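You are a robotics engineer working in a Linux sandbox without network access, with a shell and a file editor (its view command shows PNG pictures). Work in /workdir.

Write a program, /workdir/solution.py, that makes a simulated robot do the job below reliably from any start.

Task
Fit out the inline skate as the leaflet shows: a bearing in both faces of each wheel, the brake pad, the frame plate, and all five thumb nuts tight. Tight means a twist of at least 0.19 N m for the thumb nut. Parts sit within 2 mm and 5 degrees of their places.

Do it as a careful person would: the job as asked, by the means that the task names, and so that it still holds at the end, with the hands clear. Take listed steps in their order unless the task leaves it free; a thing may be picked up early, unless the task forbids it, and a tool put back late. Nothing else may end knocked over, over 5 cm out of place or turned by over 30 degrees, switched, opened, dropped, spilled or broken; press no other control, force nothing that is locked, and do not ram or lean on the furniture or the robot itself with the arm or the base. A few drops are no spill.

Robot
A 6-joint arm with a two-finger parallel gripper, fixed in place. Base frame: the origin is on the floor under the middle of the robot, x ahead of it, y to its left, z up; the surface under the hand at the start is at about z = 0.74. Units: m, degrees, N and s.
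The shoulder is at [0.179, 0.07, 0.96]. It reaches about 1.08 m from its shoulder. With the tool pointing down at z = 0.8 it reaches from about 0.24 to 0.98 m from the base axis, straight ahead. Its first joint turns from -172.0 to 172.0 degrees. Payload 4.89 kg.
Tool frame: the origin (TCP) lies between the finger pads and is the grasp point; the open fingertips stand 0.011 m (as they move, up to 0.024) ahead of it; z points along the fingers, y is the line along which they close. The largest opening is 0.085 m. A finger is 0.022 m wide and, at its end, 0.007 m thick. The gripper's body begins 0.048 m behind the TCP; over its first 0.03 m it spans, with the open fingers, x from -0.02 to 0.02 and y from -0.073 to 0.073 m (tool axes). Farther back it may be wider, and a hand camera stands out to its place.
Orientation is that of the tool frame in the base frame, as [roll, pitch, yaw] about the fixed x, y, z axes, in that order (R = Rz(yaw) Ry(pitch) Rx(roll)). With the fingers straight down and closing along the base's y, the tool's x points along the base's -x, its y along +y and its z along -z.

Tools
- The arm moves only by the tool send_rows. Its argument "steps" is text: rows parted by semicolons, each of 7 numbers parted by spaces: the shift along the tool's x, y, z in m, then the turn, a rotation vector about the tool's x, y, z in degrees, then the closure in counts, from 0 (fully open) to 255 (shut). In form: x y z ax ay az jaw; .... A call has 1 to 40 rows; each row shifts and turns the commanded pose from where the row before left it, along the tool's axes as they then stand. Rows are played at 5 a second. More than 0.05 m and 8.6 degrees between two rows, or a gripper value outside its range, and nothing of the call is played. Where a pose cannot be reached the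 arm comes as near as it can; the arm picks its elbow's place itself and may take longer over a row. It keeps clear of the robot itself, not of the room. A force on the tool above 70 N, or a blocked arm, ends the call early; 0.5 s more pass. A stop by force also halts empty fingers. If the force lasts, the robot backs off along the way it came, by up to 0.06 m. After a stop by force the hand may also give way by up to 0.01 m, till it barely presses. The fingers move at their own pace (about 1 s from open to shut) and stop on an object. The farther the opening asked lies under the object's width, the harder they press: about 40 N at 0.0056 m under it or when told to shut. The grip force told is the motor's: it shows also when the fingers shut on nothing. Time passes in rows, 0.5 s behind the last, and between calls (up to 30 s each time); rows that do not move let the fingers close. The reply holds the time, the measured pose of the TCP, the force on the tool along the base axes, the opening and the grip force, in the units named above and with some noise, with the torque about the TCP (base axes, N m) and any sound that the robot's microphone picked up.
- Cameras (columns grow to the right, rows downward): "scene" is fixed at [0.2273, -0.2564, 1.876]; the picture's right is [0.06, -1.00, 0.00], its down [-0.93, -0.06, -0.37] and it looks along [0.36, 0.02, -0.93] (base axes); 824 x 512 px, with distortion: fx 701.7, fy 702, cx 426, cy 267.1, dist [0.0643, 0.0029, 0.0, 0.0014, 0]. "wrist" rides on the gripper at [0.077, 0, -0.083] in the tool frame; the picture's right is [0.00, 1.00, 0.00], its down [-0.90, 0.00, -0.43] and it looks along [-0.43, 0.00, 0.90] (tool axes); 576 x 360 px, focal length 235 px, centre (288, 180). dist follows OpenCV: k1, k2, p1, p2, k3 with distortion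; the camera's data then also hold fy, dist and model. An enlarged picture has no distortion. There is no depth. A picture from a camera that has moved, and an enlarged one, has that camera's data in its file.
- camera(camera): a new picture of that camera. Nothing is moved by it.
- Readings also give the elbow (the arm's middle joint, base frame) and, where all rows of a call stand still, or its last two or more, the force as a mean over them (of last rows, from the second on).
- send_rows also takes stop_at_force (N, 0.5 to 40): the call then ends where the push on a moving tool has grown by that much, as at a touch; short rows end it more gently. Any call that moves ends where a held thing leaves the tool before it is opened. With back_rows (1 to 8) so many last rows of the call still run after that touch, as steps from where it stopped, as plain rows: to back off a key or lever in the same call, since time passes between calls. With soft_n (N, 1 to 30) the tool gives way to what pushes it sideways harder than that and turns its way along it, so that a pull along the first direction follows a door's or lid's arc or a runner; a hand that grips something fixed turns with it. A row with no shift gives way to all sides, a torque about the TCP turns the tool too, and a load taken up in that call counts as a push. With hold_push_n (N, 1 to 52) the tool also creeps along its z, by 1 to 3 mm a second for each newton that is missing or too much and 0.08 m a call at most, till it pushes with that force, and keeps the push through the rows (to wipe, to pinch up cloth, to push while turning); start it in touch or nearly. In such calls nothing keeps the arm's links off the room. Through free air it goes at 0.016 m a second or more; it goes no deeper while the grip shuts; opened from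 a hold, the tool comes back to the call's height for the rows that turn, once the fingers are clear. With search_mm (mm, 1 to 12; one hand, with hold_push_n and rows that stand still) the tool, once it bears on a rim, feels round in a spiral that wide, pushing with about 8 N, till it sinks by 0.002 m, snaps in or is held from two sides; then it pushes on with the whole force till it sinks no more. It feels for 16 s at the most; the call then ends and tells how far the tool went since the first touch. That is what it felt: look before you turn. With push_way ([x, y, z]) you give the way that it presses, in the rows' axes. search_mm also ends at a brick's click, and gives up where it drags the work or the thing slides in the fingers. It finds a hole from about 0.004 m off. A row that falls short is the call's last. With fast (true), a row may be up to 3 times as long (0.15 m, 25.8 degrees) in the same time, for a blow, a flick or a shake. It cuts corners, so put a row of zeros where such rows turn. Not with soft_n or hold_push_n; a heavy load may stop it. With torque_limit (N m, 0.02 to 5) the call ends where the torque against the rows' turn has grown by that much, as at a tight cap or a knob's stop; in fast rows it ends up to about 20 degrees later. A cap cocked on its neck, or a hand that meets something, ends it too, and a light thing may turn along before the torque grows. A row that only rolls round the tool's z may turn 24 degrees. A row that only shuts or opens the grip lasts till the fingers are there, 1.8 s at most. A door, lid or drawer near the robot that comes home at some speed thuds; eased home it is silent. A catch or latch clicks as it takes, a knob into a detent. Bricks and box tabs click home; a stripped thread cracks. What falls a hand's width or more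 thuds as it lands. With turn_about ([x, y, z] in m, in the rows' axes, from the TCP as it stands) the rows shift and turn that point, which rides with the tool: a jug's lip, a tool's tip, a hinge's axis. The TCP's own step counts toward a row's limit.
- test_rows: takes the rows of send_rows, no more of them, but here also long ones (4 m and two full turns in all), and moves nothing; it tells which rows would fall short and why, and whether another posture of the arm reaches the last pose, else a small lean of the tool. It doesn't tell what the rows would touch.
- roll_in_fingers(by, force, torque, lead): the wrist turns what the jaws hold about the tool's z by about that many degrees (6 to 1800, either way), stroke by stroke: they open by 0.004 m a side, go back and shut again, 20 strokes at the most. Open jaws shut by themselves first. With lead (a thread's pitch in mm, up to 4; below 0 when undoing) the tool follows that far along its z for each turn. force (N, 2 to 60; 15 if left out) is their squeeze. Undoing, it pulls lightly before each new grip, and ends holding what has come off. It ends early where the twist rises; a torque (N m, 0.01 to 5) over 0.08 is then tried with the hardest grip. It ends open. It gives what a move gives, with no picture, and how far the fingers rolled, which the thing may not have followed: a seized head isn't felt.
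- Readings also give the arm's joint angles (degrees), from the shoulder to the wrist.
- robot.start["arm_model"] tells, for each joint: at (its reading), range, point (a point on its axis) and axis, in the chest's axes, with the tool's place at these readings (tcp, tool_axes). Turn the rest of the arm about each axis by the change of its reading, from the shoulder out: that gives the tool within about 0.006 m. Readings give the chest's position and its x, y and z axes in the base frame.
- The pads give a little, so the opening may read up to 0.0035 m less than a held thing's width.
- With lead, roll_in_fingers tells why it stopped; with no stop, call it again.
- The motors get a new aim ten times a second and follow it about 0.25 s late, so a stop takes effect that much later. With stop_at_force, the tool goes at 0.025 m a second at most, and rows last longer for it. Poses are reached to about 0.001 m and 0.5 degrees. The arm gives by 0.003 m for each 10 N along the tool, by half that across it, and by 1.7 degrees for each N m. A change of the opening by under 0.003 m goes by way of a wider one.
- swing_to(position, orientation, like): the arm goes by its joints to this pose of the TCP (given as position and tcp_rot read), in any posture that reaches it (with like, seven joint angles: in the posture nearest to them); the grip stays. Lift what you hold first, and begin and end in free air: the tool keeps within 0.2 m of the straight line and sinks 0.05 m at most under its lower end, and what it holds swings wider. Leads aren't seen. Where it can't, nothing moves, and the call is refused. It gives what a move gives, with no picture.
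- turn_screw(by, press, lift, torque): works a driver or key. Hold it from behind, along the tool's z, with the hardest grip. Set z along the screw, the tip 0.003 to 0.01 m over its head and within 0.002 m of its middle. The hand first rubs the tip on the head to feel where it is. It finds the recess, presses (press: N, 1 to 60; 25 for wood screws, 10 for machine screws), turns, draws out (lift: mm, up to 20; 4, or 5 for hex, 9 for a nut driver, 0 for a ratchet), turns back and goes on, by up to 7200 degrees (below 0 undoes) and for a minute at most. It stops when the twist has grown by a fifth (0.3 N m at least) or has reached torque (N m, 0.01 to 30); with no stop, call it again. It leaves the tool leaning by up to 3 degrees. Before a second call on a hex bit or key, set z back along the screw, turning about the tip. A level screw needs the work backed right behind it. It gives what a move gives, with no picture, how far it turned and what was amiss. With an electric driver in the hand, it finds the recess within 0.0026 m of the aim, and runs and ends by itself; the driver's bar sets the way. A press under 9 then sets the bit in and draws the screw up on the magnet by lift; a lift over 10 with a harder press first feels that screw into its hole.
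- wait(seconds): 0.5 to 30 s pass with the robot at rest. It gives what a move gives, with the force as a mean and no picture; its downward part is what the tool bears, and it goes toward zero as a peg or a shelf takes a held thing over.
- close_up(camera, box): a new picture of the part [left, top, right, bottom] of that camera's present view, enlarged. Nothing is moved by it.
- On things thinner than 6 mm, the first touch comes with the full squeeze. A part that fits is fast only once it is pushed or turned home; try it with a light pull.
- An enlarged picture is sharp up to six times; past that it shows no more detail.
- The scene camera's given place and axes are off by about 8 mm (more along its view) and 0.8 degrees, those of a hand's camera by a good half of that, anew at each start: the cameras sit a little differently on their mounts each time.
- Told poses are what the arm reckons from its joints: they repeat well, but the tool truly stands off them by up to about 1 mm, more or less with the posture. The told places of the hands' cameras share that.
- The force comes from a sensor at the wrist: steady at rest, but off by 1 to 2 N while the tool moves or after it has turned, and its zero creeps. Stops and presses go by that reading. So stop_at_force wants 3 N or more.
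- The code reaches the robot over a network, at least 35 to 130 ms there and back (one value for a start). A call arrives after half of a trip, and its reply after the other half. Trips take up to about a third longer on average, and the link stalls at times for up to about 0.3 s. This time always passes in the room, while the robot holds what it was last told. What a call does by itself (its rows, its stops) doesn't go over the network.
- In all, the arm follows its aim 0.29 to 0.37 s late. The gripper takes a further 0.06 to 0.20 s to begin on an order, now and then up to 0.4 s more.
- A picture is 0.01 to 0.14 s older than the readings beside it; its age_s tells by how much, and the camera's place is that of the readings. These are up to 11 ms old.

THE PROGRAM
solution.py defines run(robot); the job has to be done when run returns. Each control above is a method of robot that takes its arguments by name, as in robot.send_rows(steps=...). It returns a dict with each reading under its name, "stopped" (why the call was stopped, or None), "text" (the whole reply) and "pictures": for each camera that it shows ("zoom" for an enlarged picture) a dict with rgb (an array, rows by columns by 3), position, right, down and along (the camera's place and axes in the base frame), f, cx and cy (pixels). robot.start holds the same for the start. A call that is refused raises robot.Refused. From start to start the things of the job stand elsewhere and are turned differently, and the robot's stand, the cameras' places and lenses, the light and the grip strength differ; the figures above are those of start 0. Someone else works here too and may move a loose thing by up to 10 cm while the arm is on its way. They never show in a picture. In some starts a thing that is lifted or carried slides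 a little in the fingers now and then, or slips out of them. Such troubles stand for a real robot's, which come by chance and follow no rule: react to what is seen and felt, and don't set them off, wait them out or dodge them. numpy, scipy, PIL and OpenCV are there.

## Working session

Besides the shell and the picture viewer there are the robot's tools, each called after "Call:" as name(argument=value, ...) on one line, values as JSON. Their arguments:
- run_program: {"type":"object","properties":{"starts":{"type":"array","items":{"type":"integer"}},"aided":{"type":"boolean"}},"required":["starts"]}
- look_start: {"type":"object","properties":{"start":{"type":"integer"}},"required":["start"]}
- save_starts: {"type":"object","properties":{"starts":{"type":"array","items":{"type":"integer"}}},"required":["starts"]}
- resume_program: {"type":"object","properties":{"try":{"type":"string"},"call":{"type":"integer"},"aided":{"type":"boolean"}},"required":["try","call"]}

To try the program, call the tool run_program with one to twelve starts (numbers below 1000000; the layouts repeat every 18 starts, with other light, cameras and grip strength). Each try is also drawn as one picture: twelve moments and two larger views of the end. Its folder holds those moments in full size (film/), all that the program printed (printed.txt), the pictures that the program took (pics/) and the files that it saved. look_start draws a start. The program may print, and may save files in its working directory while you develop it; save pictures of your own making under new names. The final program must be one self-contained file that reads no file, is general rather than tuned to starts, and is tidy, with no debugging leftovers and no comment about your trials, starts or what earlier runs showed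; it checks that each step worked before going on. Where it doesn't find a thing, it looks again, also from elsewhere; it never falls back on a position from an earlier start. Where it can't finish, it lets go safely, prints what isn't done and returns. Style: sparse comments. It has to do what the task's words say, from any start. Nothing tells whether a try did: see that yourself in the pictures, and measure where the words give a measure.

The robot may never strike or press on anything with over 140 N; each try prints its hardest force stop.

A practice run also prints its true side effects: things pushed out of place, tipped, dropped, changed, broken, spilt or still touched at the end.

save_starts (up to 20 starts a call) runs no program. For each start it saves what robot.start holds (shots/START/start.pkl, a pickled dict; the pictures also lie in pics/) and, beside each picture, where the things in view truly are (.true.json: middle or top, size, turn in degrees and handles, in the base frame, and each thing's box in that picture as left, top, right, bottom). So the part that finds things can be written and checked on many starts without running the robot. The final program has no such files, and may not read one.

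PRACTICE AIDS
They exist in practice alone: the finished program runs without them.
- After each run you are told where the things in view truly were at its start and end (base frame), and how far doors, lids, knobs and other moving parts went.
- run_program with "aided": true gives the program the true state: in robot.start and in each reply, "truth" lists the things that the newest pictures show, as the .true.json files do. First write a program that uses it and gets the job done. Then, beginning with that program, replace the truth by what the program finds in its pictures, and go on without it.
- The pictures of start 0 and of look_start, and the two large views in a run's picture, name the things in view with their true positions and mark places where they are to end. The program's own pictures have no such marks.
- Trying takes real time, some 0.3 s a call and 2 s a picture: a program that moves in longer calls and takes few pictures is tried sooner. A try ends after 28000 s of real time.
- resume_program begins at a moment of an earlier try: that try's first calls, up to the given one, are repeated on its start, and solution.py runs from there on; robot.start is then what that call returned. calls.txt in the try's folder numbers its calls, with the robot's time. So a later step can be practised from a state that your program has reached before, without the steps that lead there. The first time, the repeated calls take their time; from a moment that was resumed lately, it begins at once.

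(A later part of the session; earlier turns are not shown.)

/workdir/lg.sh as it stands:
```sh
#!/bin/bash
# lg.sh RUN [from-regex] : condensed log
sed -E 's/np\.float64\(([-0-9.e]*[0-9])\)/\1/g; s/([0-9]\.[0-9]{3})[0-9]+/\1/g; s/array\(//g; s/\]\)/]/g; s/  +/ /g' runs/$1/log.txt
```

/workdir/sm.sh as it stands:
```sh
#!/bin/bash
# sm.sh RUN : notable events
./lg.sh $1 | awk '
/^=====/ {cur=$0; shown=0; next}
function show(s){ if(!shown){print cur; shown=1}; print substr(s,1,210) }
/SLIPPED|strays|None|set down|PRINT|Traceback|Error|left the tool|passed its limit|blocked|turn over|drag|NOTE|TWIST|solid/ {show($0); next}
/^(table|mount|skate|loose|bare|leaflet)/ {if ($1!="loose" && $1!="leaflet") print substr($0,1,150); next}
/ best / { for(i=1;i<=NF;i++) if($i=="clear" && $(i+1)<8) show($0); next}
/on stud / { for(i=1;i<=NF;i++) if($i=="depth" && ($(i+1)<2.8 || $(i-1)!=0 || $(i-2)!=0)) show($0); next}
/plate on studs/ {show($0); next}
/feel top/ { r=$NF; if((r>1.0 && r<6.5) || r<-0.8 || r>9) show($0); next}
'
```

```bash
cd /workdir && sed -n 400,773p src/e_job.py
```

```text
    def grasp(self, kind, part, pose, hover):
        """Goes in from `hover` before the pose, grips and lifts; False if the part isn't caught."""
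        arm = self.arm
        arm.move(within_reach(pose.shifted(-(hover - 0.012) * pose.axes[:, 2])))
        arm.feel(pose)
        if arm.misses(pose) < 4 * MM:
            arm.grip(kind.squeeze)
            if arm.holds(kind.width):
                self.held = Held(kind, Frame(arm.pose.origin, pose.axes).inverse() @ part, part)
                self.held.grip.origin[1] = 0
                #D log("   held", self.held.grip.origin / MM, "tilt %.0f" % part.tilt)
                arm.move(within_reach(arm.aim.shifted(0.025 * UP)), step=0.008)
                self.check_grip()
                return True
        #D log("NOTE not caught", arm.misses(pose) / MM, arm.opening)
        self.let_go(kind.width + 0.016, hover)
        return False

    def set_down(self):
        """Puts the held round part on a free place, as upright as it can, first in line to be taken again."""
        arm, held, room, kind = self.arm, self.held, self.room, self.held.kind
        lean = max(LEANS, key=lambda lean: down(0, lean)[2] @ held.grip.axes[:, 2])

        def pose_of(spot, yaw):
            axes = down(yaw, lean)
            part = Frame(np.zeros(3), axes) @ held.grip
            lowest = min(part.origin[2] - kind.reach(part.axes[:, 2], -UP), (fingertip_corners(kind.width) @ axes[2]).min())
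            return Frame(at_height(spot, room.table) - at_height(part.to_base(kind.middle * UP), lowest), axes)

        def cost_of(spot, yaw):
            swing = abs(wrist_roll(pose_of(spot, yaw)) - wrist_roll(arm.pose))
            return 0.03 * flat_distance(spot, arm.pose.origin) + 0.01 * MM * swing

        free = self.bare_spots(arm.pose.origin, kind.width / 2 + 0.035)
        for _ in range(4):
            options = [(spot, yaw) for spot in (*free[:120:6], *free[120::25]) for yaw in range(0, 360, 30)]
            spot, yaw = room.best(options, pose_of, cost_of, Hand(kind.width + 0.012), enough=0.02)
            pose = pose_of(spot, yaw)
            self.travel(within_reach(pose.shifted(0.035 * UP)))
            arm.feel(pose.shifted(8 * MM * UP), force=5) or arm.feel(pose.shifted(-0.012 * UP), force=5, step=1.5 * MM)
            self.check_grip()
            #D log("   set down", spot / MM, "lean", lean, (arm.pose.origin - pose.origin) / MM)
            free = free[flat_distance(free, spot) > 0.06]
            if arm.pose.origin[2] < pose.origin[2] + 9 * MM or not len(free):
                break
        self.let_go(kind.width + 0.012, 0.05)
        self.loose[kind].insert(0, at_height(spot, room.table + kind.height))

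    # Fitting round parts

    def check_hold(self):
        """Measures where the held round part sits in the fingers; False if it needs a new grip."""
        arm, held = self.arm, self.held
        kind = held.kind
        top = (arm.pose @ held.grip).to_base(kind.height * UP)
        view = arm.look(top, 2.6)
        guesses = [view.in_line(top, top[2] + z * MM) for z in (-5, 0, 5)]
        circle = find_face(view, kind, guesses, 7 * MM, oval=True)
        #D log("   in hand", kind.name, circle and ((view.in_line(circle.centre, top[2]) - top) @ arm.pose.axes / MM, (by_size(view, circle) - top) @ arm.pose.axes / MM, round(circle.squash, 3), round(circle.spread / MM, 3)))
        if circle is None:
            return False
        slide = view.in_line(circle.centre, top[2]) - top
        if np.linalg.norm(slide) > 2 * MM or abs(by_size(view, circle)[2] - top[2]) > 4 * MM or abs(circle.squash) > 0.06:
            return False
        held.grip = held.grip.shifted(slide @ arm.pose.axes)
        return True

    def slide_on(self, seat):
        """Brings the held part down over its stud and lets it go; False if it is still held."""
        arm, held, room, kind = self.arm, self.held, self.room, seat.kind
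        stud, axes = room.skate.to_base(STUDS[seat.stud]), turn("z", room.facing + kind.yaw)

        def pose_at(height, x=0, y=0):
            return held.tool_for(Frame(stud + height * UP + axes @ [x * MM, y * MM, 0], axes))

        if pose_at(0).tilt < 177:
            return False
        self.travel(pose_at(STUD_TIP + 0.012))
        overhang = held.grip.origin[2] - fingertip_length(kind.width)
        lowest = max(seat.top - kind.height + 3 * MM, seat.floor + 1.5 * MM - overhang)
        for x, y in ((0, 0), (0, 0), (0, 1), (0, -1), (1, 0), (-1, 0)):
            if not self.check_hold():
                return False
            arm.settle_at(pose_at(STUD_TIP + 3 * MM, x, y))
            if not arm.feel(pose_at(STUD_TIP - 7 * MM, x, y), force=5, step=1.5 * MM):
                arm.feel(pose_at(lowest, x, y), force=5, step=3 * MM)
            depth = STUD_TIP - room.skate.to_local((arm.pose @ held.grip).origin)[2]
            #D log("   on stud", seat.name, x, y, "depth %.1f" % (depth / MM), room.skate.to_local((arm.pose @ held.grip).origin - stud + room.skate.origin) / MM)
            if depth > 2 * MM:
                self.let_go(kind.release, depth + 0.024)
                return True
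            arm.move(pose_at(STUD_TIP + 8 * MM), step=0.005)
            self.check_grip()
        return False

    def feel_top(self, local, top, opening, force, swing=0):
        """Presses with the fingertips at a place on the skate; how far above `top` they stop."""
        arm, room = self.arm, self.room
        pose = Frame(room.skate.to_base(local) + (top + fingertip_length(opening)) * UP, down(room.facing + swing))
        above = pose.shifted((STUD_TIP + WHEEL.height + 6 * MM - top) * UP)
        arm.set_opening(opening)
        if flat_distance(arm.pose.origin, above.origin) > 0.07:
            self.travel(above)
        arm.move(above)
        if abs(arm.opening - opening) > 2 * MM:
            arm.grip(opening)
        if not arm.feel(pose.shifted(4 * MM * UP), force=force):
            arm.feel(pose.shifted(-5 * MM * UP), force=force, step=1.5 * MM)
        rise = arm.pose.origin[2] - pose.origin[2]
        #D log("   feel top", local / MM, "rise %.1f" % (rise / MM))
        arm.move(above, step=0.015)
        return rise

    def press_home(self, seat):
        """Presses the part down; False if it is not on its stud."""
        arm, room = self.arm, self.room
        for force, swing in ((6, 0), (12, 60), (20, -60), (25, 0)):
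            rise = self.feel_top(STUDS[seat.stud], seat.top, seat.kind.astride, force, swing)
            if rise < 1.6 * MM:
                break
        else:
            raise Trouble(f"{seat.name} does not go home")
        if seat.top > seat.floor:
            return rise > -2.5 * MM
        place = room.skate.to_base(STUDS[seat.stud] + seat.top * UP)
        for height in (0.17, 0.21):
            self.travel(viewpoint(place, room.facing, height).shifted(-self.camera_error()))
            view = arm.look(place, 4)
            circle = find_circle(view, [place], seat.kind.edges, MM)
            #D log("   seen home", circle and ((by_size(view, circle) - place) / MM, circle.spread / MM))
            if circle and abs(circle.scale - 1) < 0.04:
                return True
        return False

    def screw_down(self, seat):
        """Runs the nut on this stud down; False if there is none."""
        rise = self.feel_top(STUDS[seat.stud], seat.top, 0, 5)
        return rise > 3 * MM and self.tighten(seat, rise)

    def tighten(self, seat, rise=0.0):
        """Turns the nut that stands `rise` too high till it is home and tight; False if it has gone."""
        arm, room = self.arm, self.room
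        for attempt, margin in enumerate((0.025, 0.025, 0.02, 0.015, 0.01, 0.005)):
            tips = seat.top + rise - NUT.height + 3.5 * MM
            pose = Frame(room.skate.to_base(STUDS[seat.stud] + (tips + fingertip_length(0)) * UP), down(room.facing))
            arm.grip(NUT.release + 4 * MM)
            self.travel(pose.shifted(0.02 * UP))
            arm.settle_at(pose.shifted(0.016 * UP))
            twist, there = 0, True
            if not arm.feel(pose):
                for _ in range(4 if rise > 1.6 * MM else attempt % 2):
                    seated, there = arm.roll(1800 if rise > 1.6 * MM else 360), arm.opening > NUT.width
                    if seated or not there or arm.pose.origin[2] < pose.origin[2] - rise - MM:
                        break
                twist = there and arm.tighten(TIGHT_TWIST + 2 * margin)
            arm.back_off(0.03)
            if not there:
                return False
            rise = self.feel_top(STUDS[seat.stud], seat.top, 0, 5)
            if twist > TIGHT_TWIST + margin and rise < 1.6 * MM:
                self.twists[seat.name] = twist
                return True
        raise Trouble(f"{seat.name} does not run down tight")

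    def try_nut(self, seat):
        """Tightens a nut once more, since one may slacken as its neighbours pull the plate down."""
        #D log("===== try", seat.name, STATE["calls"], self.arm.reply["time_s"])
        if not self.tighten(seat):
            raise Trouble(f"{seat.name} has gone")

    def fit(self, seat):
        #D log("=====", seat.name, STATE["calls"], self.arm.reply["time_s"])
        finish = self.screw_down if seat.kind is NUT else self.press_home
        for _ in range(12):
            try:
                self.pick(seat.kind)
                if not self.slide_on(seat):
                    self.set_down()
                    continue
            except Slipped:
                #D log("SLIPPED")
                self.arm.back_off(0.03)
                if flat_distance(self.room.skate.to_local(self.arm.pose.origin), STUDS[seat.stud]) > 0.015:
                    self.look_for_stray(seat.kind)
                    continue
            if finish(seat):
                self.room.add_round(STUDS[seat.stud], seat.kind.width / 2, seat.top)
                return
            self.look_for_stray(seat.kind)
        raise Trouble(f"{seat.name} does not go on")

    # The frame plate

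    def loose_plates(self, view, z):
        return [plate for plate in plates_in(view, z)
                if self.room.on_table(plate.origin) and flat_distance(plate.origin, self.room.skate.origin) > 0.04]

    def locate_plate(self, guess):
        arm, room = self.arm, self.room
        z = room.table + REST_TOP + PLATE_THICKNESS
        for height in (None, 0.5, 0.42):
            views = self.overview if height is None else self.survey(height)
            bars = [bar.origin for view in views for bar in red_bars(view, z)
                    if room.on_table(bar.origin) and flat_distance(bar.origin, room.skate.origin) > 0.07]
            arm.set_opening(PLATE_WIDTH + 0.02)
            for middle in ([guess] if guess is not None and height is None else []) + bars[:1]:
                for _ in range(2):
                    self.travel(room.vantage(middle, 0.42, azimuth(middle)))
                    view = arm.look()
                    plates = self.loose_plates(view, z)
                    #D log("plates", plates, truth_near("plate", middle))
                    if plates:
                        return plates[0], view
                    middle = middle - 0.07 * heading(azimuth(middle))
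        raise Trouble("the frame plate was not found")

    def pick_plate(self, guess):
        arm, room = self.arm, self.room
        opening = PLATE_WIDTH + 0.018

        def pose_of(along, flip, lean):
            axes = down(plate.yaw + flip, lean)
            tips = plate.to_base([along, PLATE_MIDDLE, -PLATE_THICKNESS - 3 * MM])
            tips[2] = max(tips[2], room.table + 1.5 * MM + FINGER_HALF_WIDTH * abs(np.sin(np.radians(lean))))
            return Frame(tips - fingertip_length(PLATE_WIDTH) * axes[:, 2], axes)

        def cost_of(along, flip, lean):
            return 0.2 * abs(along - 8 * MM) + (flip / 30 + 0.5 * abs(lean)) * MM

        for _ in range(4):
            plate, view = self.locate_plate(guess)
            guess = plate.origin
            clutter = clutter_round(view, plate.origin - 6 * MM * UP)
            clutter = clutter[abs(plate.to_local(clutter)[:, 1] - PLATE_MIDDLE) > PLATE_WIDTH / 2 + 5 * MM]
            options = [(along * MM, flip, lean) for along in range(-16, 25, 4) for flip in (0, 180)
                       for lean in range(-21, 22, 3)]
            choice = room.best(options, pose_of, cost_of, Hand(opening), clutter, enough=6 * MM)
            pose = pose_of(*choice)
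            arm.set_opening(opening)
            self.travel(within_reach(pose.shifted(-0.045 * pose.axes[:, 2])))
            seen = fit_plate(arm.look(plate.origin - 5 * MM * plate.axes[:, 0], 1.4), plate)
            if seen is None:
                continue
            rest = min((0, REST_TOP), key=lambda level: abs(room.table + level + PLATE_THICKNESS - seen.origin[2]))
            if abs(room.table + rest + PLATE_THICKNESS - seen.origin[2]) < 3 * MM and abs(seen.axes[2, 0]) < 0.03:
                seen = Frame(at_height(seen.origin, room.table + rest + PLATE_THICKNESS), turn("z", seen.yaw))
            plate = seen
            pose = pose_of(*choice)
            arm.move(within_reach(pose.shifted(-0.03 * pose.axes[:, 2])))
            arm.feel(pose)
            if arm.misses(pose) < 4 * MM:
                arm.grip(0)
                if arm.holds(PLATE_WIDTH):
                    self.held = Held(None, arm.pose.inverse() @ plate, plate)
                    #D log("   held plate", self.held.grip.origin / MM, Rotation.from_matrix(self.held.grip.axes).as_euler("xyz", degrees=True))
                    arm.move(within_reach(arm.aim.shifted(0.035 * UP)), step=0.008)
                    self.check_grip()
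                    return
            self.let_go(opening, 0.045)
        raise Trouble("the frame plate could not be gripped")

    def check_plate_hold(self):
        """Measures where the plate sits in the fingers; False if it needs a new grip."""
        arm, held = self.arm, self.held
        expected = arm.pose @ held.grip
        seen = fit_plate(arm.look(expected.origin + 0.02 * arm.pose.axes[:, 0], 1.15), expected)
        if seen is None:
            return False
        held.grip = arm.pose.inverse() @ seen
        tips = held.grip.to_local([0, 0, fingertip_length(PLATE_WIDTH)])
        #D log("   plate in hand", held.grip.origin / MM, Rotation.from_matrix(held.grip.axes).as_euler("xyz", degrees=True), tips / MM, truth_near("plate", seen.origin))
        return tips[2] > -PLATE_THICKNESS - 5 * MM

    def lay_plate(self):
        """Hangs the plate on the studs' tips, its far edge raised so that the finger clears the sole."""
        arm, held, room = self.arm, self.held, self.room

        def pose_at(height, roll, x=0, y=0):
            underside = room.skate @ Frame(np.array([x * MM, y * MM, height]), turn("x", roll))
            return held.tool_for(underside.shifted(PLATE_THICKNESS * underside.axes[:, 2]))

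        self.travel(pose_at(0.13, 0))
        if not self.check_plate_hold():
            return False
        arm.move(pose_at(0.115, PLATE_ROLL), pose_at(STUD_TIP + 0.012, PLATE_ROLL), step=0.01)
        for x, y in ((0, 0), (0, 1.2), (0, -1.2), (1.3, 0), (-1.3, 0)):
            self.check_grip()
            if not self.check_plate_hold():
                return False
            arm.settle_at(pose_at(STUD_TIP + 4 * MM, PLATE_ROLL, x, y))
            arm.feel(pose_at(STUD_TIP - 6 * MM, PLATE_ROLL, x, y), force=5, step=MM)
            underside = room.skate.to_local((arm.pose @ held.grip).to_base(-PLATE_THICKNESS * UP))
            #D log("   plate on studs", x, y, underside / MM, truth_near("plate", arm.pose.origin))
            if underside[2] < STUD_TIP - 0.5 * MM:
                self.let_go(PLATE_WIDTH + 6 * MM, 0.04)
                return True
            arm.move(pose_at(STUD_TIP + 0.01, PLATE_ROLL), step=0.005)
        return False

    def put_plate_back(self):
        pose = self.held.tool_for(self.held.source)
        self.travel(within_reach(pose.shifted(0.04 * UP)))
        self.arm.feel(pose.shifted(-4 * MM * UP), step=2 * MM)
        self.let_go(PLATE_WIDTH + 0.016, 0.05)

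    def press_plate(self):
        """Presses along the row of holes till the plate lies on the wheels all along."""
        for force in (8, 15, 25):
            rises = [self.feel_top(np.array([x, 2 * MM, 0]), PLATE_TOP, 0, force) for x in (-0.0285, -0.0905, 0.093)]
            if min(rises) < -3 * MM:
                return False
            if max(rises) < 1.6 * MM:
                return True
        return False

    def fit_frame_plate(self):
        #D log("===== plate", STATE["calls"], self.arm.reply["time_s"])
        guess = None
        for _ in range(5):
            try:
                self.pick_plate(guess)
                guess = self.held.source.origin
                if not self.lay_plate():
                    self.put_plate_back()
                    continue
            except Slipped:
                #D log("SLIPPED")
                self.arm.back_off(0.04)
                guess = at_height(self.arm.pose.origin, self.room.table)
                if flat_distance(guess, self.room.skate.origin) > 0.035:
                    continue
            if self.press_plate():
                self.room.add_plate()
                return
        raise Trouble("the frame plate does not go on")

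    # The whole job

    def withdraw(self):
        """Puts down what is held and leaves the hand well above the table."""
        arm = self.arm
        try:
            if self.held:
                self.set_down() if self.held.kind else self.put_plate_back()
        except Trouble:
            arm.feel(arm.aim.shifted(-0.2 * UP), step=2 * MM)
            self.let_go(arm.opening + 0.01, 0.05)
        if self.room:
            self.travel(Frame(self.room.skate.to_base([0, -0.08, 0.28]), down(self.room.facing)))


def run(robot):
    job = Job(robot)
    steps = [(seat.name, job.fit, [seat]) for seat in UNDER_PLATE]
    steps += [("frame plate", job.fit_frame_plate, [])]
    steps += [(seat.name, job.fit, [seat]) for seat in OVER_PLATE]
    steps += [(f"last check of {seat.name}", job.try_nut, [seat]) for seat in OVER_PLATE]
    undone = [name for name, _, _ in steps]
    try:
        job.learn_bench()
        for name, step, arguments in steps:
            step(*arguments)
            undone.remove(name)
    except (Trouble, robot.Refused) as trouble:
        print(f"Stopped: {trouble}.")
    try:
        job.withdraw()
    except (Trouble, robot.Refused) as trouble:
        print(f"The hand did not get clear: {trouble}.")
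    if undone:
        print("Not done: " + ", ".join(undone) + ".")
    else:
        print("The skate is fitted out; the nuts bore " + ", ".join(f"{t:.2f}" for t in job.twists.values()) + " N m.")
```

```bash
cd /workdir && for s in 27 28 29 30 33 34 40; do echo "## $s"; ./lg.sh 031_start$s | grep -E "TWIST" ; done; ls runs | tail -20
```

```text
## 27
TWIST [0.29] idle -0.06 open -0.05
TWIST [0.29] idle -0.04 open -0.04
TWIST [0.28 0.28 0.3 ] idle -0.02 open -0.01
TWIST [0.26 0.2 0.17 0.14 0.17 0.28 0.32] idle -0.03 open 0.01
TWIST [0.14 0.08 0.16 0.19 0.24 0.26 0.35] idle -0.02 open 0.02
TWIST [0.04 0.03 0.04 0.04 0.06 0.04 0.08 0.08 0.06 0.08 0.06 0.08 0.08 0.1 0.03 0.11 0.11 0.11 0.11 0.11 0.12 0.12 0.14 0.14 0.12 0.14 0.14 0.17 0.15 0.15 0.17 0.17 0.15] idle -0.03 open 0.10
TWIST [0.3] idle -0.02 open -0.02
TWIST [0.28 0.27 0.34] idle -0.03 open -0.02
TWIST [0.37] idle -0.03 open -0.02
TWIST [0.28 0.24 0.21 0.16 0.09 0.18 0.3 ] idle -0.01 open 0.01
TWIST [0.24 0.22 0.19 0.16 0.08 0.19 0.26 0.36] idle 0.00 open 0.03
## 28
TWIST [0.24 0.2 0.16 0.12 0.11 0.22 0.3 ] idle -0.03 open 0.00
TWIST [0.29] idle -0.03 open -0.02
TWIST [0.06 0.17 0.28 0.3 ] idle -0.03 open -0.02
TWIST [0.1 0.11 0.23 0.3 ] idle -0.03 open -0.01
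TWIST [0.19 0.23 0.24 0.18 0.18 0.13 0.03 0.16 0.21 0.3 ] idle -0.01 open 0.01
TWIST [0.24 0.21 0.16 0.12 0.09 0.19 0.32] idle -0.02 open 0.00
TWIST [0.02 0.02 0.03 0.03 0.03 0.03 0.05 0.05 0.03 0.04 0.05 0.04 0.04 0.05 0.04 0.05 0.05 0.06 0.07 0.07 0.07 0.07 0.08 0.08 0.08 0.09 0.09 0.1 0.08 0.1 0.1 0.11 0.09] idle -0.02 open 0.05
TWIST [0.22 0.17 0.12 0.1 0.12 0.23 0.36] idle -0.01 open -0.01
TWIST [0.12 0.06 0.16 0.28 0.3 ] idle -0.01 open -0.01
TWIST [0.12 0.04 0.14 0.27 0.36] idle -0.01 open 0.00
TWIST [0.34] idle -0.01 open 0.00
## 29
TWIST [0.15 0.28 0.23 0.23 0.2 0.17 0.14 0.1 0.08 0.07 0.18 0.28] idle -0.06 open -0.03
TWIST [0.02 0.11 0.21 0.29] idle -0.07 open -0.05
TWIST [0.16 0.13 0.11 0.09 0.03 0.12 0.24 0.27 0.29] idle -0.05 open -0.01
TWIST [0.06 0.03 0.14 0.23 0.3 ] idle -0.06 open -0.03
TWIST [ 0.06 0.05 -0.01 0.08 0.15 0.2 0.29] idle -0.04 open -0.01
TWIST [0.18 0.29] idle -0.07 open -0.06
TWIST [0.03 0.1 0.19 0.27 0.03 0.05 0.06 0.06 0.07 0.06 0.07 0.06 0.06 0.09 0.1 0.09 0.09 0.09 0.09 0.11 0.11 0.1 0.11 0.11 0.12 0.12 0.13 0.13 0.14 0.15 0.15 0.14 0.16] idle -0.06 open 0.07
TWIST [0.05 0.15 0.26 0.28 0.25 0.22 0.19 0.16 0.14 0.1 0.1 0.2 0.31] idle -0.07 open 0.00
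TWIST [0.21 0.18 0.16 0.12 0.09 0.03 0.12 0.21 0.31] idle -0.05 open 0.01
TWIST [ 0.08 -0.01 0.1 0.2 0.29] idle -0.04 open -0.02
TWIST [0.14 0.12 0.09 0.03 0.09 0.17 0.27 0.24 0.22 0.2 0.18 0.18 0.16 0.12 0.07 0.15 0.24] idle -0.04 open 0.01
TWIST [0.15 0.14 0.12 0.09 0.07 0.09 0.17 0.26 0.26 0.23 0.21 0.2 0.18 0.14 0.11 0.05 0.16 0.24] idle -0.04 open 0.02
TWIST [0.18 0.15 0.15 0.12 0.08 0.04 0.11 0.23 0.24 0.26 0.26 0.23 0.21 0.18 0.15 0.11 0.1 0.2 0.27] idle -0.04 open 0.05
TWIST [ 0.22 0.21 0.15 0.12 0.1 0.06 -0.01 0.1 0.22 0.3 ] idle -0.04 open 0.01
## 30
TWIST [0.16 0.24 0.3 ] idle -0.01 open -0.01
TWIST [0.27 0.28 0.41] idle -0.01 open -0.02
TWIST [0.27 0.44] idle 0.00 open 0.00
TWIST [0.26 0.45] idle 0.01 open 0.01
TWIST [0.12 0.16 0.16 0.21 0.29] idle -0.01 open -0.02
TWIST [0.1 0.13 0.28 0.42] idle 0.01 open 0.00
TWIST [0.12 0.25 0.41] idle 0.02 open 0.03
TWIST [0.4] idle 0.01 open 0.00
TWIST [0.32] idle 0.01 open 0.01
TWIST [0.17 0.13 0.1 0.09 0.2 0.26 0.3 ] idle 0.01 open -0.01
## 33
TWIST [0.26 0.22 0.2 0.17 0.14 0.12 0.08 0.05 0.15 0.25 0.3 ] idle -0.02 open 0.02
TWIST [0.26 0.23 0.18 0.17 0.12 0.1 0.09 0.03 0.12 0.24 0.32] idle -0.01 open 0.03
TWIST [0.21 0.2 0.17 0.14 0.1 0.1 0.03 0.1 0.2 0.3 ] idle 0.01 open 0.06
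TWIST [0.2 0.17 0.15 0.12 0.09 0.07 0.07 0.12 0.27 0.26 0.23 0.21 0.16 0.16 0.12 0.1 0.1 0.22 0.3 ] idle 0.01 open 0.07
TWIST [0.17 0.15 0.15 0.12 0.1 0.08 0.07 0.15 0.23 0.26 0.24 0.24 0.2 0.21 0.17 0.15 0.12 0.09 0.18 0.27] idle -0.01 open 0.06
TWIST [0.23 0.21 0.21 0.18 0.15 0.15 0.12 0.08 0.03 0.15 0.23 0.27] idle 0.03 open 0.07
TWIST [0.24 0.2 0.18 0.15 0.15 0.08 0.1 0.03 0.15 0.26 0.29] idle -0.01 open 0.03
TWIST [0.29] idle -0.01 open 0.01
TWIST [0.23 0.21 0.18 0.16 0.13 0.1 0.05 0.13 0.23 0.31] idle 0.00 open 0.05
TWIST [0.18 0.17 0.16 0.12 0.09 0.06 0.1 0.21 0.3 ] idle 0.01 open 0.05
TWIST [0.16 0.23 0.22 0.2 0.17 0.16 0.14 0.1 0.07 0.06 0.15 0.23 0.29] idle 0.01 open 0.06
## 34
TWIST [0.09 0.19 0.26 0.27 0.36] idle 0.00 open 0.00
TWIST [0.1 0.08 0.2 0.28 0.3 ] idle 0.01 open 0.01
TWIST [0.09 0.07 0.2 0.27 0.32] idle 0.01 open 0.02
TWIST [0.1 0.03 0.15 0.26 0.28 0.34] idle -0.01 open -0.01
TWIST [0.11 0.09 0.05 0.01 0.11 0.24 0.2 0.27 0.33] idle 0.01 open 0.00
TWIST [0.1 0.02 0.11 0.25 0.31] idle 0.01 open 0.00
TWIST [0.12 0.09 0.1 0.21 0.29] idle -0.01 open -0.01
TWIST [0.11 0.04 0.11 0.23 0.35] idle 0.01 open 0.00
TWIST [0.16 0.13 0.04 0.12 0.22 0.36] idle -0.01 open -0.01
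TWIST [0.21 0.17 0.14 0.12 0.11 0.08 0.07 0.18 0.28 0.3 ] idle 0.01 open 0.01
## 40
TWIST [0.15 0.21 0.18 0.1 0.08 0.21 0.33] idle 0.03 open 0.00
TWIST [0.12 0.15 0.27 0.29] idle 0.01 open 0.01
TWIST [0.25 0.19 0.14 0.12 0.23 0.26 0.26 0.3 ] idle 0.01 open 0.01
TWIST [0.17 0.15 0.08 0.2 0.26 0.27 0.27 0.33] idle 0.01 open 0.00
TWIST [0.14 0.1 0.07 0.14 0.18 0.24 0.28] idle 0.01 open -0.01
TWIST [0.28] idle 0.01 open 0.01
TWIST [0.15 0.06 0.17 0.3 ] idle 0.01 open 0.00
TWIST [0.33] idle 0.01 open 0.01
TWIST [0.36] idle 0.01 open 0.01
TWIST [0.24 0.28 0.19 0.17 0.13 0.15 0.23 0.31] idle 0.01 open 0.02
025_start20
025_start21
025_start22
025_start53
026_start20
027_start53
028_start53
029_start20
029_start23
029_start24
029_start26
030_start53
031_start27
031_start28
031_start29
031_start30
031_start31
031_start33
031_start34
031_start40
```

```bash
cd /workdir && cat src/z_debug.py; ./lg.sh 031_start31 | awk '/===== thumb nut 2/{f=1} f' | sed -n 28,100p | cut -c1-200
```

```text
import pickle, builtins, sys, traceback, time
T0 = time.time()
np.set_printoptions(precision=2, suppress=True, linewidth=220)
_log = open('log.txt', 'w')
SHOTS = []
STATE = {}
def log(*x):
    builtins.print(*[round(v, 3) if isinstance(v, float) else v for v in x], file=_log); _log.flush()
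def print(*x):
    builtins.print(*x); log('PRINT', *x)
def extra(reply):
    skip = ('time_s','position','tcp_rot','wrist_force','moment','opening','gripper_force','joint angles','elbow','chest position','chest axes',"joints allow a turn about the tool's z of", 'mean force', 'truth')
    return [l.replace("the commanded pose now lies on the row's line, as far along as the tool got", '').replace('the force on the tool changed by as much as was asked', 'force')[:170] for l in reply['text'].split('\n') if l.split(':')[0] not in skip and l.strip()]
def caller():
    return '/'.join(f.name for f in traceback.extract_stack()[::-1] if f.filename == caller.__code__.co_filename and f.name not in ('trace', 'caller', 'play', 'look', '_look', 'run', 'move', 'feel', 'arrive', '_run'))[:46]
def trace(arm, rows, limits):
    r = arm.reply
    log('      ', STATE['calls'], r['time_s'], 'w%d' % (time.time() - T0), caller(), len(rows), limits or '', np.array(r['position']) * 1000, 'yaw %.0f' % wrap(arm.pose.yaw + 180), 'lag %.1f' % (arm.misses(arm.aim) * 1000), 'F', r['wrist_force'], 'op', r['opening'], r['gripper_force'], extra(r) or '')
_plain_look = Arm.look
def _look(self, target=None, zoom=1.0):
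    v = _plain_look(self, target, zoom)
    SHOTS.append(dict(tag=caller(), call=STATE['calls'], p=self.pose.origin, R=self.pose.axes, target=target, mount=self.mount, opening=self.opening, told=v.told.origin))
    return v
Arm.look = _look
def truth_near(name, place):
    T = [t for t in STATE.get('truth', []) if name in t['name'] and 'board' not in t['name']]
    if not T: return ''
    t = min(T, key=lambda t: flat_distance(t['centre'], place))
    return t['centre'], t['yaw'], t.get('tilt'), t['foot_top_z']
class Counting:
    def __init__(s, robot): s.r = robot; s.start = robot.start; s.Refused = robot.Refused; STATE['calls'] = 0
    def __getattr__(s, name):
        def call(**k):
            reply = getattr(s.r, name)(**k); STATE['calls'] += 1
            if 'truth' in reply: STATE['truth'] = reply['truth']
            return reply
        return call
_run = run
def run(robot):
    try: _run(Counting(robot))
    except Exception: log(traceback.format_exc()); raise
    finally: pickle.dump(SHOTS, open('shots.pkl', 'wb'))
 462 1000.2 w1068 grip/tighten/screw_down/fit 3 [599.9 -98.7 878.8] yaw 0 lag 0.1 F [0.1, 0.1, -0.3] op 0.037 0.1 
 463 1001.7 w1069 travel/tighten/screw_down/fit 4 [600.3 -97.2 870.5] yaw 0 lag 1.2 F [0.2, -0.4, 0.0] op 0.037 0.1 
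 464 1003.3 w1069 settle_at/tighten/screw_down/fit 4 [599.9 -98.7 866.7] yaw 0 lag 1.0 F [-0.1, 0.4, 0.3] op 0.037 0.1 
 465 1004.8 w1071 settle_at/tighten/screw_down/fit 4 [599.3 -97.7 866.7] yaw 0 lag 0.7 F [0.1, -0.2, 0.4] op 0.037 0.0 
 466 1006.4 w1072 settle_at/tighten/screw_down/fit 4 [599.3 -97.7 866.7] yaw 0 lag 0.7 F [0.4, -0.3, 0.6] op 0.037 0.0 
 467 1007.9 w1073 settle_at/tighten/screw_down/fit 4 [599.9 -98.7 866.7] yaw 0 lag 0.8 F [0.4, -0.2, 0.5] op 0.037 0.0 
 468 1009.7 w1075 tighten/screw_down/fit 5 {'stop_at_force': 6} [599.8 -98.4 850.9] yaw 0 lag 0.7 F [0.2, 0.1, 0.0] op 0.037 0.0 
 469 1077.5 w1128 roll/tighten/screw_down/fit 0 roll [599.3 -98.3 847.4] yaw -180 lag 0.0 F [1.4, -1.4, -3.2] op 0.038 0.0 ['fingers rolled: 1080.0', 'strokes: 7']
 470 1141.4 w1190 roll/tighten/screw_down/fit 0 roll [599.6 -98.1 844.9] yaw -180 lag 0.0 F [1.5, -1.4, -3.5] op 0.038 0.1 ['fingers rolled: 900.0', 'strokes: 6']
 471 1167.3 w1215 roll/tighten/screw_down/fit 0 roll [599.5 -98.3 844.7] yaw -120 lag 0.0 F [1.2, -1.0, -3.2] op 0.038 0.1 ['fingers rolled: 126.0', 'strokes: 3', 'stopped: the twist at the wrist rose
 472 1169.7 w1217 spin/tighten/tighten/screw_down/fit 8 [599.5 -98.4 844.9] yaw 26 lag 146.0 F [-0.8, 0.5, 0.2] op 0.038 0.2 
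 473 1170.6 w1218 spin/tighten/tighten/screw_down/fit 1 [599.6 -98.4 844.9] yaw 22 lag 3.6 F [-0.9, 0.6, 0.1] op 0.038 0.0 
 474 1171.5 w1218 spin/tighten/tighten/screw_down/fit 1 [599.6 -98.4 844.9] yaw 18 lag 4.1 F [-0.6, 0.7, 0.3] op 0.038 0.1 
 475 1172.5 w1219 spin/tighten/tighten/screw_down/fit 1 [599.6 -98.5 844.9] yaw 14 lag 4.3 F [-0.6, 0.6, -0.1] op 0.038 0.0 
 476 1174.2 w1220 grip/tighten/tighten/screw_down/fit 3 [599.6 -98.1 844.9] yaw 14 lag 0.5 F [-0.8, 2.4, 0.1] op 0.025 24.4 
 477 1175.2 w1222 spin/tighten/tighten/screw_down/fit 1 [599.5 -98.1 844.9] yaw 11 lag 3.3 F [-0.8, 0.8, -0.1] op 0.025 24.5 
 478 1176.1 w1223 spin/tighten/tighten/screw_down/fit 1 [599.5 -98.1 844.9] yaw 8 lag 2.8 F [-0.3, 0.8, -0.1] op 0.025 25.0 
 479 1177.1 w1223 spin/tighten/tighten/screw_down/fit 1 [599.5 -98.1 844.9] yaw 5 lag 3.1 F [-0.6, 0.2, -0.3] op 0.025 24.9 
 480 1178.0 w1224 spin/tighten/tighten/screw_down/fit 1 [599.5 -98.1 844.9] yaw 2 lag 3.1 F [-0.3, 0.4, -0.3] op 0.025 25.4 
 481 1179.0 w1225 spin/tighten/tighten/screw_down/fit 1 [599.5 -98.1 844.9] yaw -0 lag 2.7 F [-0.6, 0.4, -0.1] op 0.024 24.6 
 482 1179.9 w1227 spin/tighten/tighten/screw_down/fit 1 [599.6 -98.1 844.9] yaw -3 lag 2.9 F [-0.2, 0.1, -0.5] op 0.025 24.4 
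 483 1180.8 w1228 spin/tighten/tighten/screw_down/fit 1 [599.6 -98.1 844.9] yaw -6 lag 3.1 F [0.0, 0.0, -0.5] op 0.025 25.0 
 484 1181.8 w1229 spin/tighten/tighten/screw_down/fit 1 [599.6 -98.1 844.9] yaw -9 lag 2.8 F [-0.4, -0.1, -0.8] op 0.025 24.5 
 485 1182.7 w1230 spin/tighten/tighten/screw_down/fit 1 [599.6 -98.1 844.9] yaw -12 lag 3.1 F [-0.3, 0.2, -0.3] op 0.025 25.4 
 486 1183.7 w1231 spin/tighten/tighten/screw_down/fit 1 [599.6 -98.1 844.9] yaw -15 lag 3.0 F [0.2, 0.0, -0.3] op 0.025 24.2 
 487 1184.6 w1232 spin/tighten/tighten/screw_down/fit 1 [599.6 -98.1 844.8] yaw -18 lag 3.0 F [-0.1, 0.0, -0.9] op 0.025 24.8 
 488 1185.6 w1233 spin/tighten/tighten/screw_down/fit 1 [599.7 -98.1 844.8] yaw -22 lag 3.4 F [-0.1, 0.0, -1.0] op 0.025 24.4 
 489 1186.5 w1234 spin/tighten/tighten/screw_down/fit 1 [599.7 -98.1 844.8] yaw -25 lag 3.1 F [0.1, 0.3, -1.2] op 0.025 25.3 
 490 1187.4 w1235 spin/tighten/tighten/screw_down/fit 1 [599.7 -98.1 844.8] yaw -28 lag 3.0 F [-0.2, 0.0, -1.2] op 0.025 24.7 
 491 1188.4 w1236 spin/tighten/tighten/screw_down/fit 1 [599.7 -98.1 844.8] yaw -31 lag 3.1 F [0.0, -0.1, -1.1] op 0.025 24.2 
 492 1189.3 w1237 spin/tighten/tighten/screw_down/fit 1 [599.7 -98.1 844.8] yaw -34 lag 3.0 F [-0.1, 0.0, -1.6] op 0.025 24.9 
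 493 1190.3 w1238 spin/tighten/tighten/screw_down/fit 1 [599.7 -98.1 844.8] yaw -37 lag 3.0 F [-0.2, -0.6, -1.3] op 0.024 24.7 
 494 1191.2 w1239 spin/tighten/tighten/screw_down/fit 1 [599.7 -98.2 844.8] yaw -39 lag 2.8 F [0.3, -0.3, -1.4] op 0.025 24.8 
 495 1192.2 w1240 spin/tighten/tighten/screw_down/fit 1 [599.7 -98.2 844.8] yaw -42 lag 2.9 F [0.1, -0.3, -1.3] op 0.025 24.3 
 496 1193.1 w1242 spin/tighten/tighten/screw_down/fit 1 [599.7 -98.2 844.8] yaw -45 lag 3.0 F [0.5, -0.6, -1.7] op 0.025 24.7 
 497 1194.0 w1243 spin/tighten/tighten/screw_down/fit 1 [599.7 -98.1 844.8] yaw -48 lag 3.2 F [0.4, -0.2, -1.7] op 0.025 24.8 
 498 1195.0 w1244 spin/tighten/tighten/screw_down/fit 1 [599.7 -98.1 844.7] yaw -52 lag 3.3 F [0.3, -0.2, -1.6] op 0.025 24.7 
 499 1195.9 w1245 spin/tighten/tighten/screw_down/fit 1 [599.7 -98.1 844.7] yaw -54 lag 2.9 F [0.5, -0.2, -1.5] op 0.025 24.7 
 500 1196.9 w1246 spin/tighten/tighten/screw_down/fit 1 [599.7 -98.1 844.7] yaw -58 lag 3.2 F [0.2, -0.3, -1.6] op 0.025 24.9 
 501 1197.8 w1247 spin/tighten/tighten/screw_down/fit 1 [599.7 -98.1 844.7] yaw -61 lag 3.0 F [0.6, -0.3, -2.0] op 0.025 24.9 
 502 1198.7 w1249 spin/tighten/tighten/screw_down/fit 1 [599.7 -98.1 844.7] yaw -64 lag 3.0 F [0.3, -0.5, -2.0] op 0.025 25.2 
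 503 1199.7 w1250 spin/tighten/tighten/screw_down/fit 1 [599.7 -98.1 844.7] yaw -67 lag 2.9 F [0.5, -0.5, -2.0] op 0.024 24.9 
 504 1200.6 w1251 spin/tighten/tighten/screw_down/fit 1 [599.7 -98.1 844.7] yaw -69 lag 2.7 F [0.2, -0.6, -1.8] op 0.025 25.0 
 505 1201.6 w1252 spin/tighten/tighten/screw_down/fit 1 [599.7 -98.2 844.7] yaw -72 lag 3.1 F [0.2, -1.0, -1.9] op 0.025 25.6 
 506 1202.5 w1254 spin/tighten/tighten/screw_down/fit 1 [599.7 -98.2 844.7] yaw -76 lag 3.3 F [0.5, -1.0, -1.9] op 0.025 24.8 
 507 1203.5 w1255 spin/tighten/tighten/screw_down/fit 1 [599.7 -98.2 844.7] yaw -78 lag 2.7 F [1.0, -1.0, -2.4] op 0.025 24.8 
 508 1204.4 w1256 spin/tighten/tighten/screw_down/fit 1 [599.7 -98.2 844.7] yaw -82 lag 3.2 F [0.5, -1.0, -2.1] op 0.025 25.2 
 509 1205.4 w1257 spin/tighten/tighten/screw_down/fit 1 [599.7 -98.2 844.7] yaw -85 lag 3.1 F [0.8, -0.6, -2.6] op 0.025 24.8 
 510 1207.1 w1258 grip/tighten/tighten/screw_down/fit 3 [599.7 -98.2 844.7] yaw -85 lag 0.0 F [1.1, -0.8, -2.6] op 0.038 0.1 
TWIST [ 0.12 0.09 0.04 0.03 0.1 0.18 0.26 0.24 0.26 0.2 0.16 0.14 0.07 0.04 0.01 -0.04 0.06 0.17 0.18 0.14 0.12 0.1 0.04 0.01 -0.01 -0.07 0.04 0.14 0.17 0.1 0.07 0.06 0.01] idle 0.01 open -0.10
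 511 1208.0 w1259 spin/tighten/tighten/screw_down/fit 1 [599.7 -98.2 844.7] yaw -85 lag 0.0 F [0.9, -0.9, -2.4] op 0.038 0.1 
 512 1209.8 w1260 back_off/tighten/screw_down/fit 5 [599.6 -98.4 874.5] yaw -85 lag 0.5 F [0.8, -0.6, -2.8] op 0.038 0.1 
 513 1213.3 w1263 feel_top/tighten/screw_down/fit 14 [599.8 -98. 879.6] yaw -0 lag 1.2 F [-0.6, 0.3, -0.3] op 0.0 19.7 
 514 1215.3 w1264 feel_top/tighten/screw_down/fit 6 {'stop_at_force': 5} [599.5 -98. 857.3] yaw -0 lag 0.5 F [0.1, -0.3, 0.5] op 0.0 19.6 
 515 1217.0 w1266 feel_top/tighten/screw_down/fit 7 {'stop_at_force': 5} [599.3 -97.8 853.4] yaw -0 lag 5.5 F [0.7, 0.0, 0.9] op 0.0 19.3 ['stopped in row 6: force; ']
 feel top [-59.5 0. 0. ] rise 0.2
 516 1218.8 w1267 feel_top/tighten/screw_down/fit 5 [600.2 -98.6 879.2] yaw -0 lag 1.2 F [0.0, 0.5, -0.5] op 0.0 19.8 
 517 1220.8 w1268 grip/tighten/screw_down/fit 3 [600.2 -98.6 879.2] yaw 0 lag 0.5 F [-0.1, 0.5, -0.7] op 0.037 0.0 
 518 1222.3 w1270 travel/tighten/screw_down/fit 4 [599.4 -97.8 862.5] yaw 0 lag 1.0 F [0.3, 0.1, 0.0] op 0.037 0.0 
 519 1223.9 w1271 settle_at/tighten/screw_down/fit 4 [599.6 -97.8 859.4] yaw 0 lag 0.9 F [0.0, 0.3, 0.0] op 0.037 0.0 
 520 1225.4 w1272 settle_at/tighten/screw_down/fit 4 [600.1 -98.2 858.4] yaw 0 lag 0.9 F [-0.1, 0.1, -0.4] op 0.037 0.0 
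 521 1227.0 w1273 settle_at/tighten/screw_down/fit 4 [599.7 -98. 858.6] yaw 0 lag 0.6 F [0.3, 0.2, 0.1] op 0.037 0.1 
 522 1228.5 w1275 settle_at/tighten/screw_down/fit 4 [599.3 -98.6 859.4] yaw 0 lag 1.1 F [-0.2, 0.2, -0.3] op 0.037 0.1 
 523 1230.3 w1276 tighten/screw_down/fit 5 {'stop_at_force': 6} [599.7 -98.1 842.8] yaw 0 lag 0.3 F [0.1, -0.3, -0.2] op 0.037 0.0 
 524 1243.0 w1289 roll/tighten/screw_down/fit 0 roll [599.7 -98.3 842.6] yaw -9 lag 0.0 F [0.5, -0.5, -0.5] op 0.038 0.0 ['fingers rolled: 7.0', 'strokes: 2', 'stopped: the twist at the wrist rose to 
 525 1244.2 w1290 spin/tighten/tighten/screw_down/fit 2 [599.7 -98.4 842.7] yaw 26 lag 34.8 F [-0.2, 0.5, 0.6] op 0.038 0.0 
 526 1245.1 w1291 spin/tighten/tighten/screw_down/fit 1 [599.7 -98.4 842.7] yaw 22 lag 3.8 F [-0.1, 0.5, 0.6] op 0.038 0.1 
 527 1246.1 w1292 spin/tighten/tighten/screw_down/fit 1 [599.6 -98.4 842.7] yaw 18 lag 4.1 F [0.0, 0.5, 0.7] op 0.038 0.1 
 528 1247.0 w1292 spin/tighten/tighten/screw_down/fit 1 [599.7 -98.4 842.7] yaw 14 lag 4.3 F [0.1, 0.5, 0.6] op 0.038 0.1 
 529 1249.0 w1294 grip/tighten/tighten/screw_down/fit 3 [599.6 -98.3 842.7] yaw 14 lag 0.2 F [0.3, 0.8, 0.6] op 0.025 25.0 
 530 1249.9 w1296 spin/tighten/tighten/screw_down/fit 1 [599.7 -98.3 842.7] yaw 11 lag 2.8 F [0.1, 0.5, 0.3] op 0.025 24.6 
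 531 1250.9 w1297 spin/tighten/tighten/screw_down/fit 1 [599.7 -98.3 842.7] yaw 8 lag 2.9 F [-0.1, -0.1, 0.4] op 0.025 25.0 
 532 1251.8 w1298 spin/tighten/tighten/screw_down/fit 1 [599.7 -98.3 842.7] yaw 5 lag 3.1 F [0.3, -0.3, 0.2] op 0.025 25.0 
```

```bash
cd /workdir && for s in 27 28 29 30 31 33 34 40; do echo "######## $s"; ./sm.sh 031_start$s | grep -v -E "TWIST|^===== (try|thumb)" | cut -c1-170; done
```

```text
######## 27
bare 2276
table 0.172
mount 44 8 [-3.18 2.01 -3.03] [-0. 0.23 -0.02] 0.297 0.122
mount 43 8 [-3.1 2.16 -3.03] [0.04 0.21 0.02] 0.328 0.212
skate [ 649.61 -108.72 740.17] -89.98 0.19
bare 2266
===== lower bearing 3 87 160.8
 on stud lower bearing 3 0 0 depth 1.8 [-0.31 0.74 85.71]
 set down [ 559.61 -108.72 740.17] lean 0 [ 0.08 -0.49 -0.4 ]
===== brake pad 348 636.0
 on stud brake pad 0 0 depth 1.7 [ 0.14 -0.24 85.8 ]
 on stud brake pad 0 0 depth 1.6 [-0.19 -0.01 85.9 ]
 on stud brake pad 0 1 depth 2.6 [-0.01 -1.15 84.9 ]
===== plate 381 689.7
 plate on studs 0 0 [ 0.09 -0.06 83.82] ([0.659, -0.108, 0.831], -90.0, 25, [0.818, 0.845]
 best [130.02 0. ] worth 2.0 clear 4.6 stretch 0.781 roll 155
PRINT The skate is fitted out; the nuts bore 0.30, 0.33, 0.37, 0.28, 0.33 N m.
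######## 28
bare 1920
table 0.531
mount 44 8 [-1.51 2.43 9.8 ] [0.55 0.04 0.01] 0.326 0.198
mount 44 8 [-1.5 2.25 9.41] [0.51 0.03 0.03] 0.323 0.294
skate [ 700.79 -107.52 740.53] -89.947 0.183
bare 1927
===== brake pad 392 697.0
 on stud brake pad 0 0 depth 2.4 [ 0.14 -0.62 85.1 ]
===== plate 414 740.7
 plate on studs 0 0 [ 0.07 0.05 83.31] ([0.709, -0.107, 0.831], -90.0, 25, [0.817, 0.844]
 measure thumb nut None
 at hover thumb nut [ 613.42 -277.94 740.53] None
 measure thumb nut None
strays thumb nut [[119.58, -61.4 , 14. ]]
 set down [ 800.79 -447.52 740.53] lean 12 [-0.03 -0. -0. ]
 feel top [121.5 8. 0. ] rise -1.0
 feel top [121.5 8. 0. ] rise -0.9
PRINT The skate is fitted out; the nuts bore 0.30, 0.36, 0.29, 0.34, 0.34 N m.
######## 29
bare 2210
table 0.396
mount 45 8 [-4.92 0.71 -3.06] [-0.07 -0.1 -0.24] 0.356 0.095
mount 45 8 [-4.73 0.76 -3.14] [-0.03 -0.19 -0.03] 0.387 0.139
skate [ 595.99 -324.3 740.4 ] -135.031 0.223
bare 2212
===== wheel 4 198 376.6
 set down [915.99 -74.3 740.4 ] lean 12 [ 0.39 -0.33 -0.3 ]
===== plate 356 659.4
 plate on studs 0 0 [ 0.49 -0.04 82.96] ([0.602, -0.33, 0.83], -135.0, 25, [0.816, 0.844]
 measure thumb nut None
 at hover thumb nut [ 565.93 -618.88 740.4 ] None
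 measure thumb nut None
strays thumb nut [[264.29, 276. , 14. ]]
 feel top [121.5 8. 0. ] rise -1.0
 feel top [121.5 8. 0. ] rise -1.0
 feel top [121.5 8. 0. ] rise -1.0
 feel top [121.5 8. 0. ] rise -1.0
 feel top [121.5 8. 0. ] rise -1.1
PRINT The skate is fitted out; the nuts bore 0.28, 0.24, 0.25, 0.27, 0.25 N m.
######## 30
bare 1812
table 0.747
mount 46 8 [0.31 4.04 5.7 ] [ 0.06 -0.23 0.5 ] 0.257 0.059
mount 46 8 [0.3 3.99 5.6 ] [ 0.05 -0.23 0.49] 0.226 0.06
skate [ 649.94 -307.67 740.75] -89.998 0.131
bare 1783
===== wheel 2 154 285.5
 measure wheel None
 at hover wheel [576.75 192.1 740.75] None
 measure wheel None
strays wheel [[-462.34, -27.01, 22. ]]
===== plate 351 641.2
 plate on studs 0 0 [ 0.2 0.06 88.24] ([0.66, -0.307, 0.836], -90.0, 25, [0.822, 0.85]
 plate on studs 0 1.2 [-0.18 0.61 89.31] ([0.66, -0.307, 0.837], -90.0, 25, [0.823, 0.85]
 plate on studs 0 -1.2 [ 0.23 -1.02 84.02] ([0.659, -0.308, 0.831], -90.0, 25, [0.817, 0.845]
 set down [ 579.94 -627.67 740.75] lean 6 [ 0.48 -0.77 0.2 ]
 set down [ 579.94 -627.67 740.75] lean 27 [ 0.96 -0.94 -0.2 ]
 set down [ 609.94 -597.67 740.75] lean 33 [-0.08 -0.05 -0. ]
 feel top [121.5 8. 0. ] rise -1.2
 feel top [121.5 8. 0. ] rise -1.3
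PRINT The skate is fitted out; the nuts bore 0.43, 0.40, 0.40, 0.32, 0.32 N m.
######## 31
bare 2439
table -0.335
mount 45 8 [4.03 3.48 3.47] [-0.1 -0.56 0.16] 0.299 0.162
mount 45 8 [3.97 3.47 3.59] [-0.1 -0.55 0.16] 0.274 0.051
skate [ 600.47 -157.69 739.66] -89.931 0.19
bare 2405
===== upper bearing 3 274 503.9
 set down [ 510.47 -197.69 739.66] lean 0 [0.75 0.07 0.58]
===== brake pad 340 617.5
 on stud brake pad 0 0 depth 1.2 [ 0.51 0.5 86.29]
===== plate 367 669.0
 plate on studs 0 0 [ 0.56 0.39 82.28] ([0.609, -0.158, 0.83], -90.0, 25, [0.816, 0.844]
PRINT Stopped: thumb nut 2 does not run down tight.
PRINT Not done: thumb nut 2, thumb nut 3, thumb nut 4, thumb nut 5, last check of thumb nut 1, last check of thumb nut 2, last check of thumb nut 3, last check of thumb n
######## 33
bare 2073
table 0.054
mount 41 8 [-0.96 1.92 -1.23] [-0.06 0.15 0.16] 0.25 0.266
mount 40 8 [-0.87 1.92 -1.24] [-0.06 0.13 0.14] 0.244 0.303
skate [ 599.92 -307.57 740.05] -89.992 0.148
bare 2043
===== wheel 4 198 396.7
 best [60.01 0. ] worth 2.1 clear 2.5 stretch 0.705 roll 62
===== brake pad 321 631.2
 on stud brake pad 0 0 depth 2.4 [ 0.55 -1.01 85.1 ]
===== plate 340 668.9
 plate on studs 0 0 [ 0.4 -0.19 83.01] ([0.609, -0.307, 0.83], -90.0, 25, [0.817, 0.844]
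 set down [ 699.92 -517.57 740.05] lean 21 [ 0.11 0.12 -0. ]
PRINT The skate is fitted out; the nuts bore 0.26, 0.27, 0.26, 0.27, 0.25 N m.
######## 34
bare 1752
table 0.143
mount 45 8 [ 0.87 -3.13 -2.69] [-0.02 0.17 -0.35] 0.267 0.122
mount 44 8 [ 0.8 -3.16 -2.65] [-0.02 0.19 -0.37] 0.279 0.07
skate [ 699.49 -208.97 740.14] -89.997 0.258
bare 1773
===== wheel 4 203 367.8
 set down [859.49 201.03 740.14] lean 9 [0.45 0.6 0.3 ]
===== brake pad 339 603.4
 on stud brake pad 0 0 depth 1.8 [ 0.04 -0.12 85.7 ]
 on stud brake pad 0 0 depth 1.6 [ 0.5 -0.24 85.9 ]
 on stud brake pad 0 1 depth 37.0 [-0.08 -0.67 50.5 ]
===== plate 376 666.1
 plate on studs 0 0 [ 0.02 0.12 87.56] ([0.71, -0.208, 0.835], -90.0, 25, [0.821, 0.849]
 plate on studs 0 1.2 [-0.15 1.2 89.57] ([0.711, -0.207, 0.837], -90.0, 25, [0.824, 0.85]
 plate on studs 0 -1.2 [ 0.18 -0.57 82.96] ([0.709, -0.208, 0.83], -90.0, 25, [0.816, 0.844]
 best [-85. 0.] worth 4.8 clear 6.5 stretch 0.656 roll -45
 best [65. 0.] worth -0.4 clear 0.9 stretch 0.789 roll 99
 set down [ 739.49 -538.97 740.14] lean 24 [-0.17 -0.3 -0.1 ]
 set down [ 739.49 -538.97 740.14] lean 12 [-0.05 0.38 -0.1 ]
 feel top [121.5 8. 0. ] rise -1.1
 feel top [121.5 8. 0. ] rise -1.0
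PRINT The skate is fitted out; the nuts bore 0.33, 0.29, 0.36, 0.36, 0.30 N m.
######## 40
bare 1975
table 0.171
mount 45 8 [ 3.92 0.2 -2.23] [-0.65 0.75 0. ] 0.284 0.135
mount 45 8 [ 3.97 0.34 -1.79] [-0.61 0.74 -0.05] 0.296 0.141
skate [ 700.92 -108.83 740.17] -90.026 0.169
bare 1937
===== lower bearing 1 41 68.0
 on stud lower bearing 1 0 0 depth 1.3 [ 0.46 -0.28 86.19]
===== lower bearing 3 94 162.4
 on stud lower bearing 3 0 0 depth 1.5 [ 0.38 0.45 86.01]
===== brake pad 338 591.9
 on stud brake pad 0 0 depth 2.0 [-0.29 -0.48 85.5 ]
 on stud brake pad 0 0 depth 1.8 [-0.28 0.23 85.7 ]
 on stud brake pad 0 1 depth 2.3 [-0.63 -0.46 85.2 ]
===== plate 374 647.8
 plate on studs 0 0 [ 0.16 0.34 82.14] ([0.709, -0.108, 0.83], -90.0, 25, [0.816, 0.844]
 set down [ 810.92 -428.83 740.17] lean 6 [ 0.27 -0.18 -0. ]
 set down [ 810.92 -428.83 740.17] lean -39 [ 0.95 -0.3 -0. ]
PRINT The skate is fitted out; the nuts bore 0.28, 0.32, 0.34, 0.36, 0.30 N m.
```

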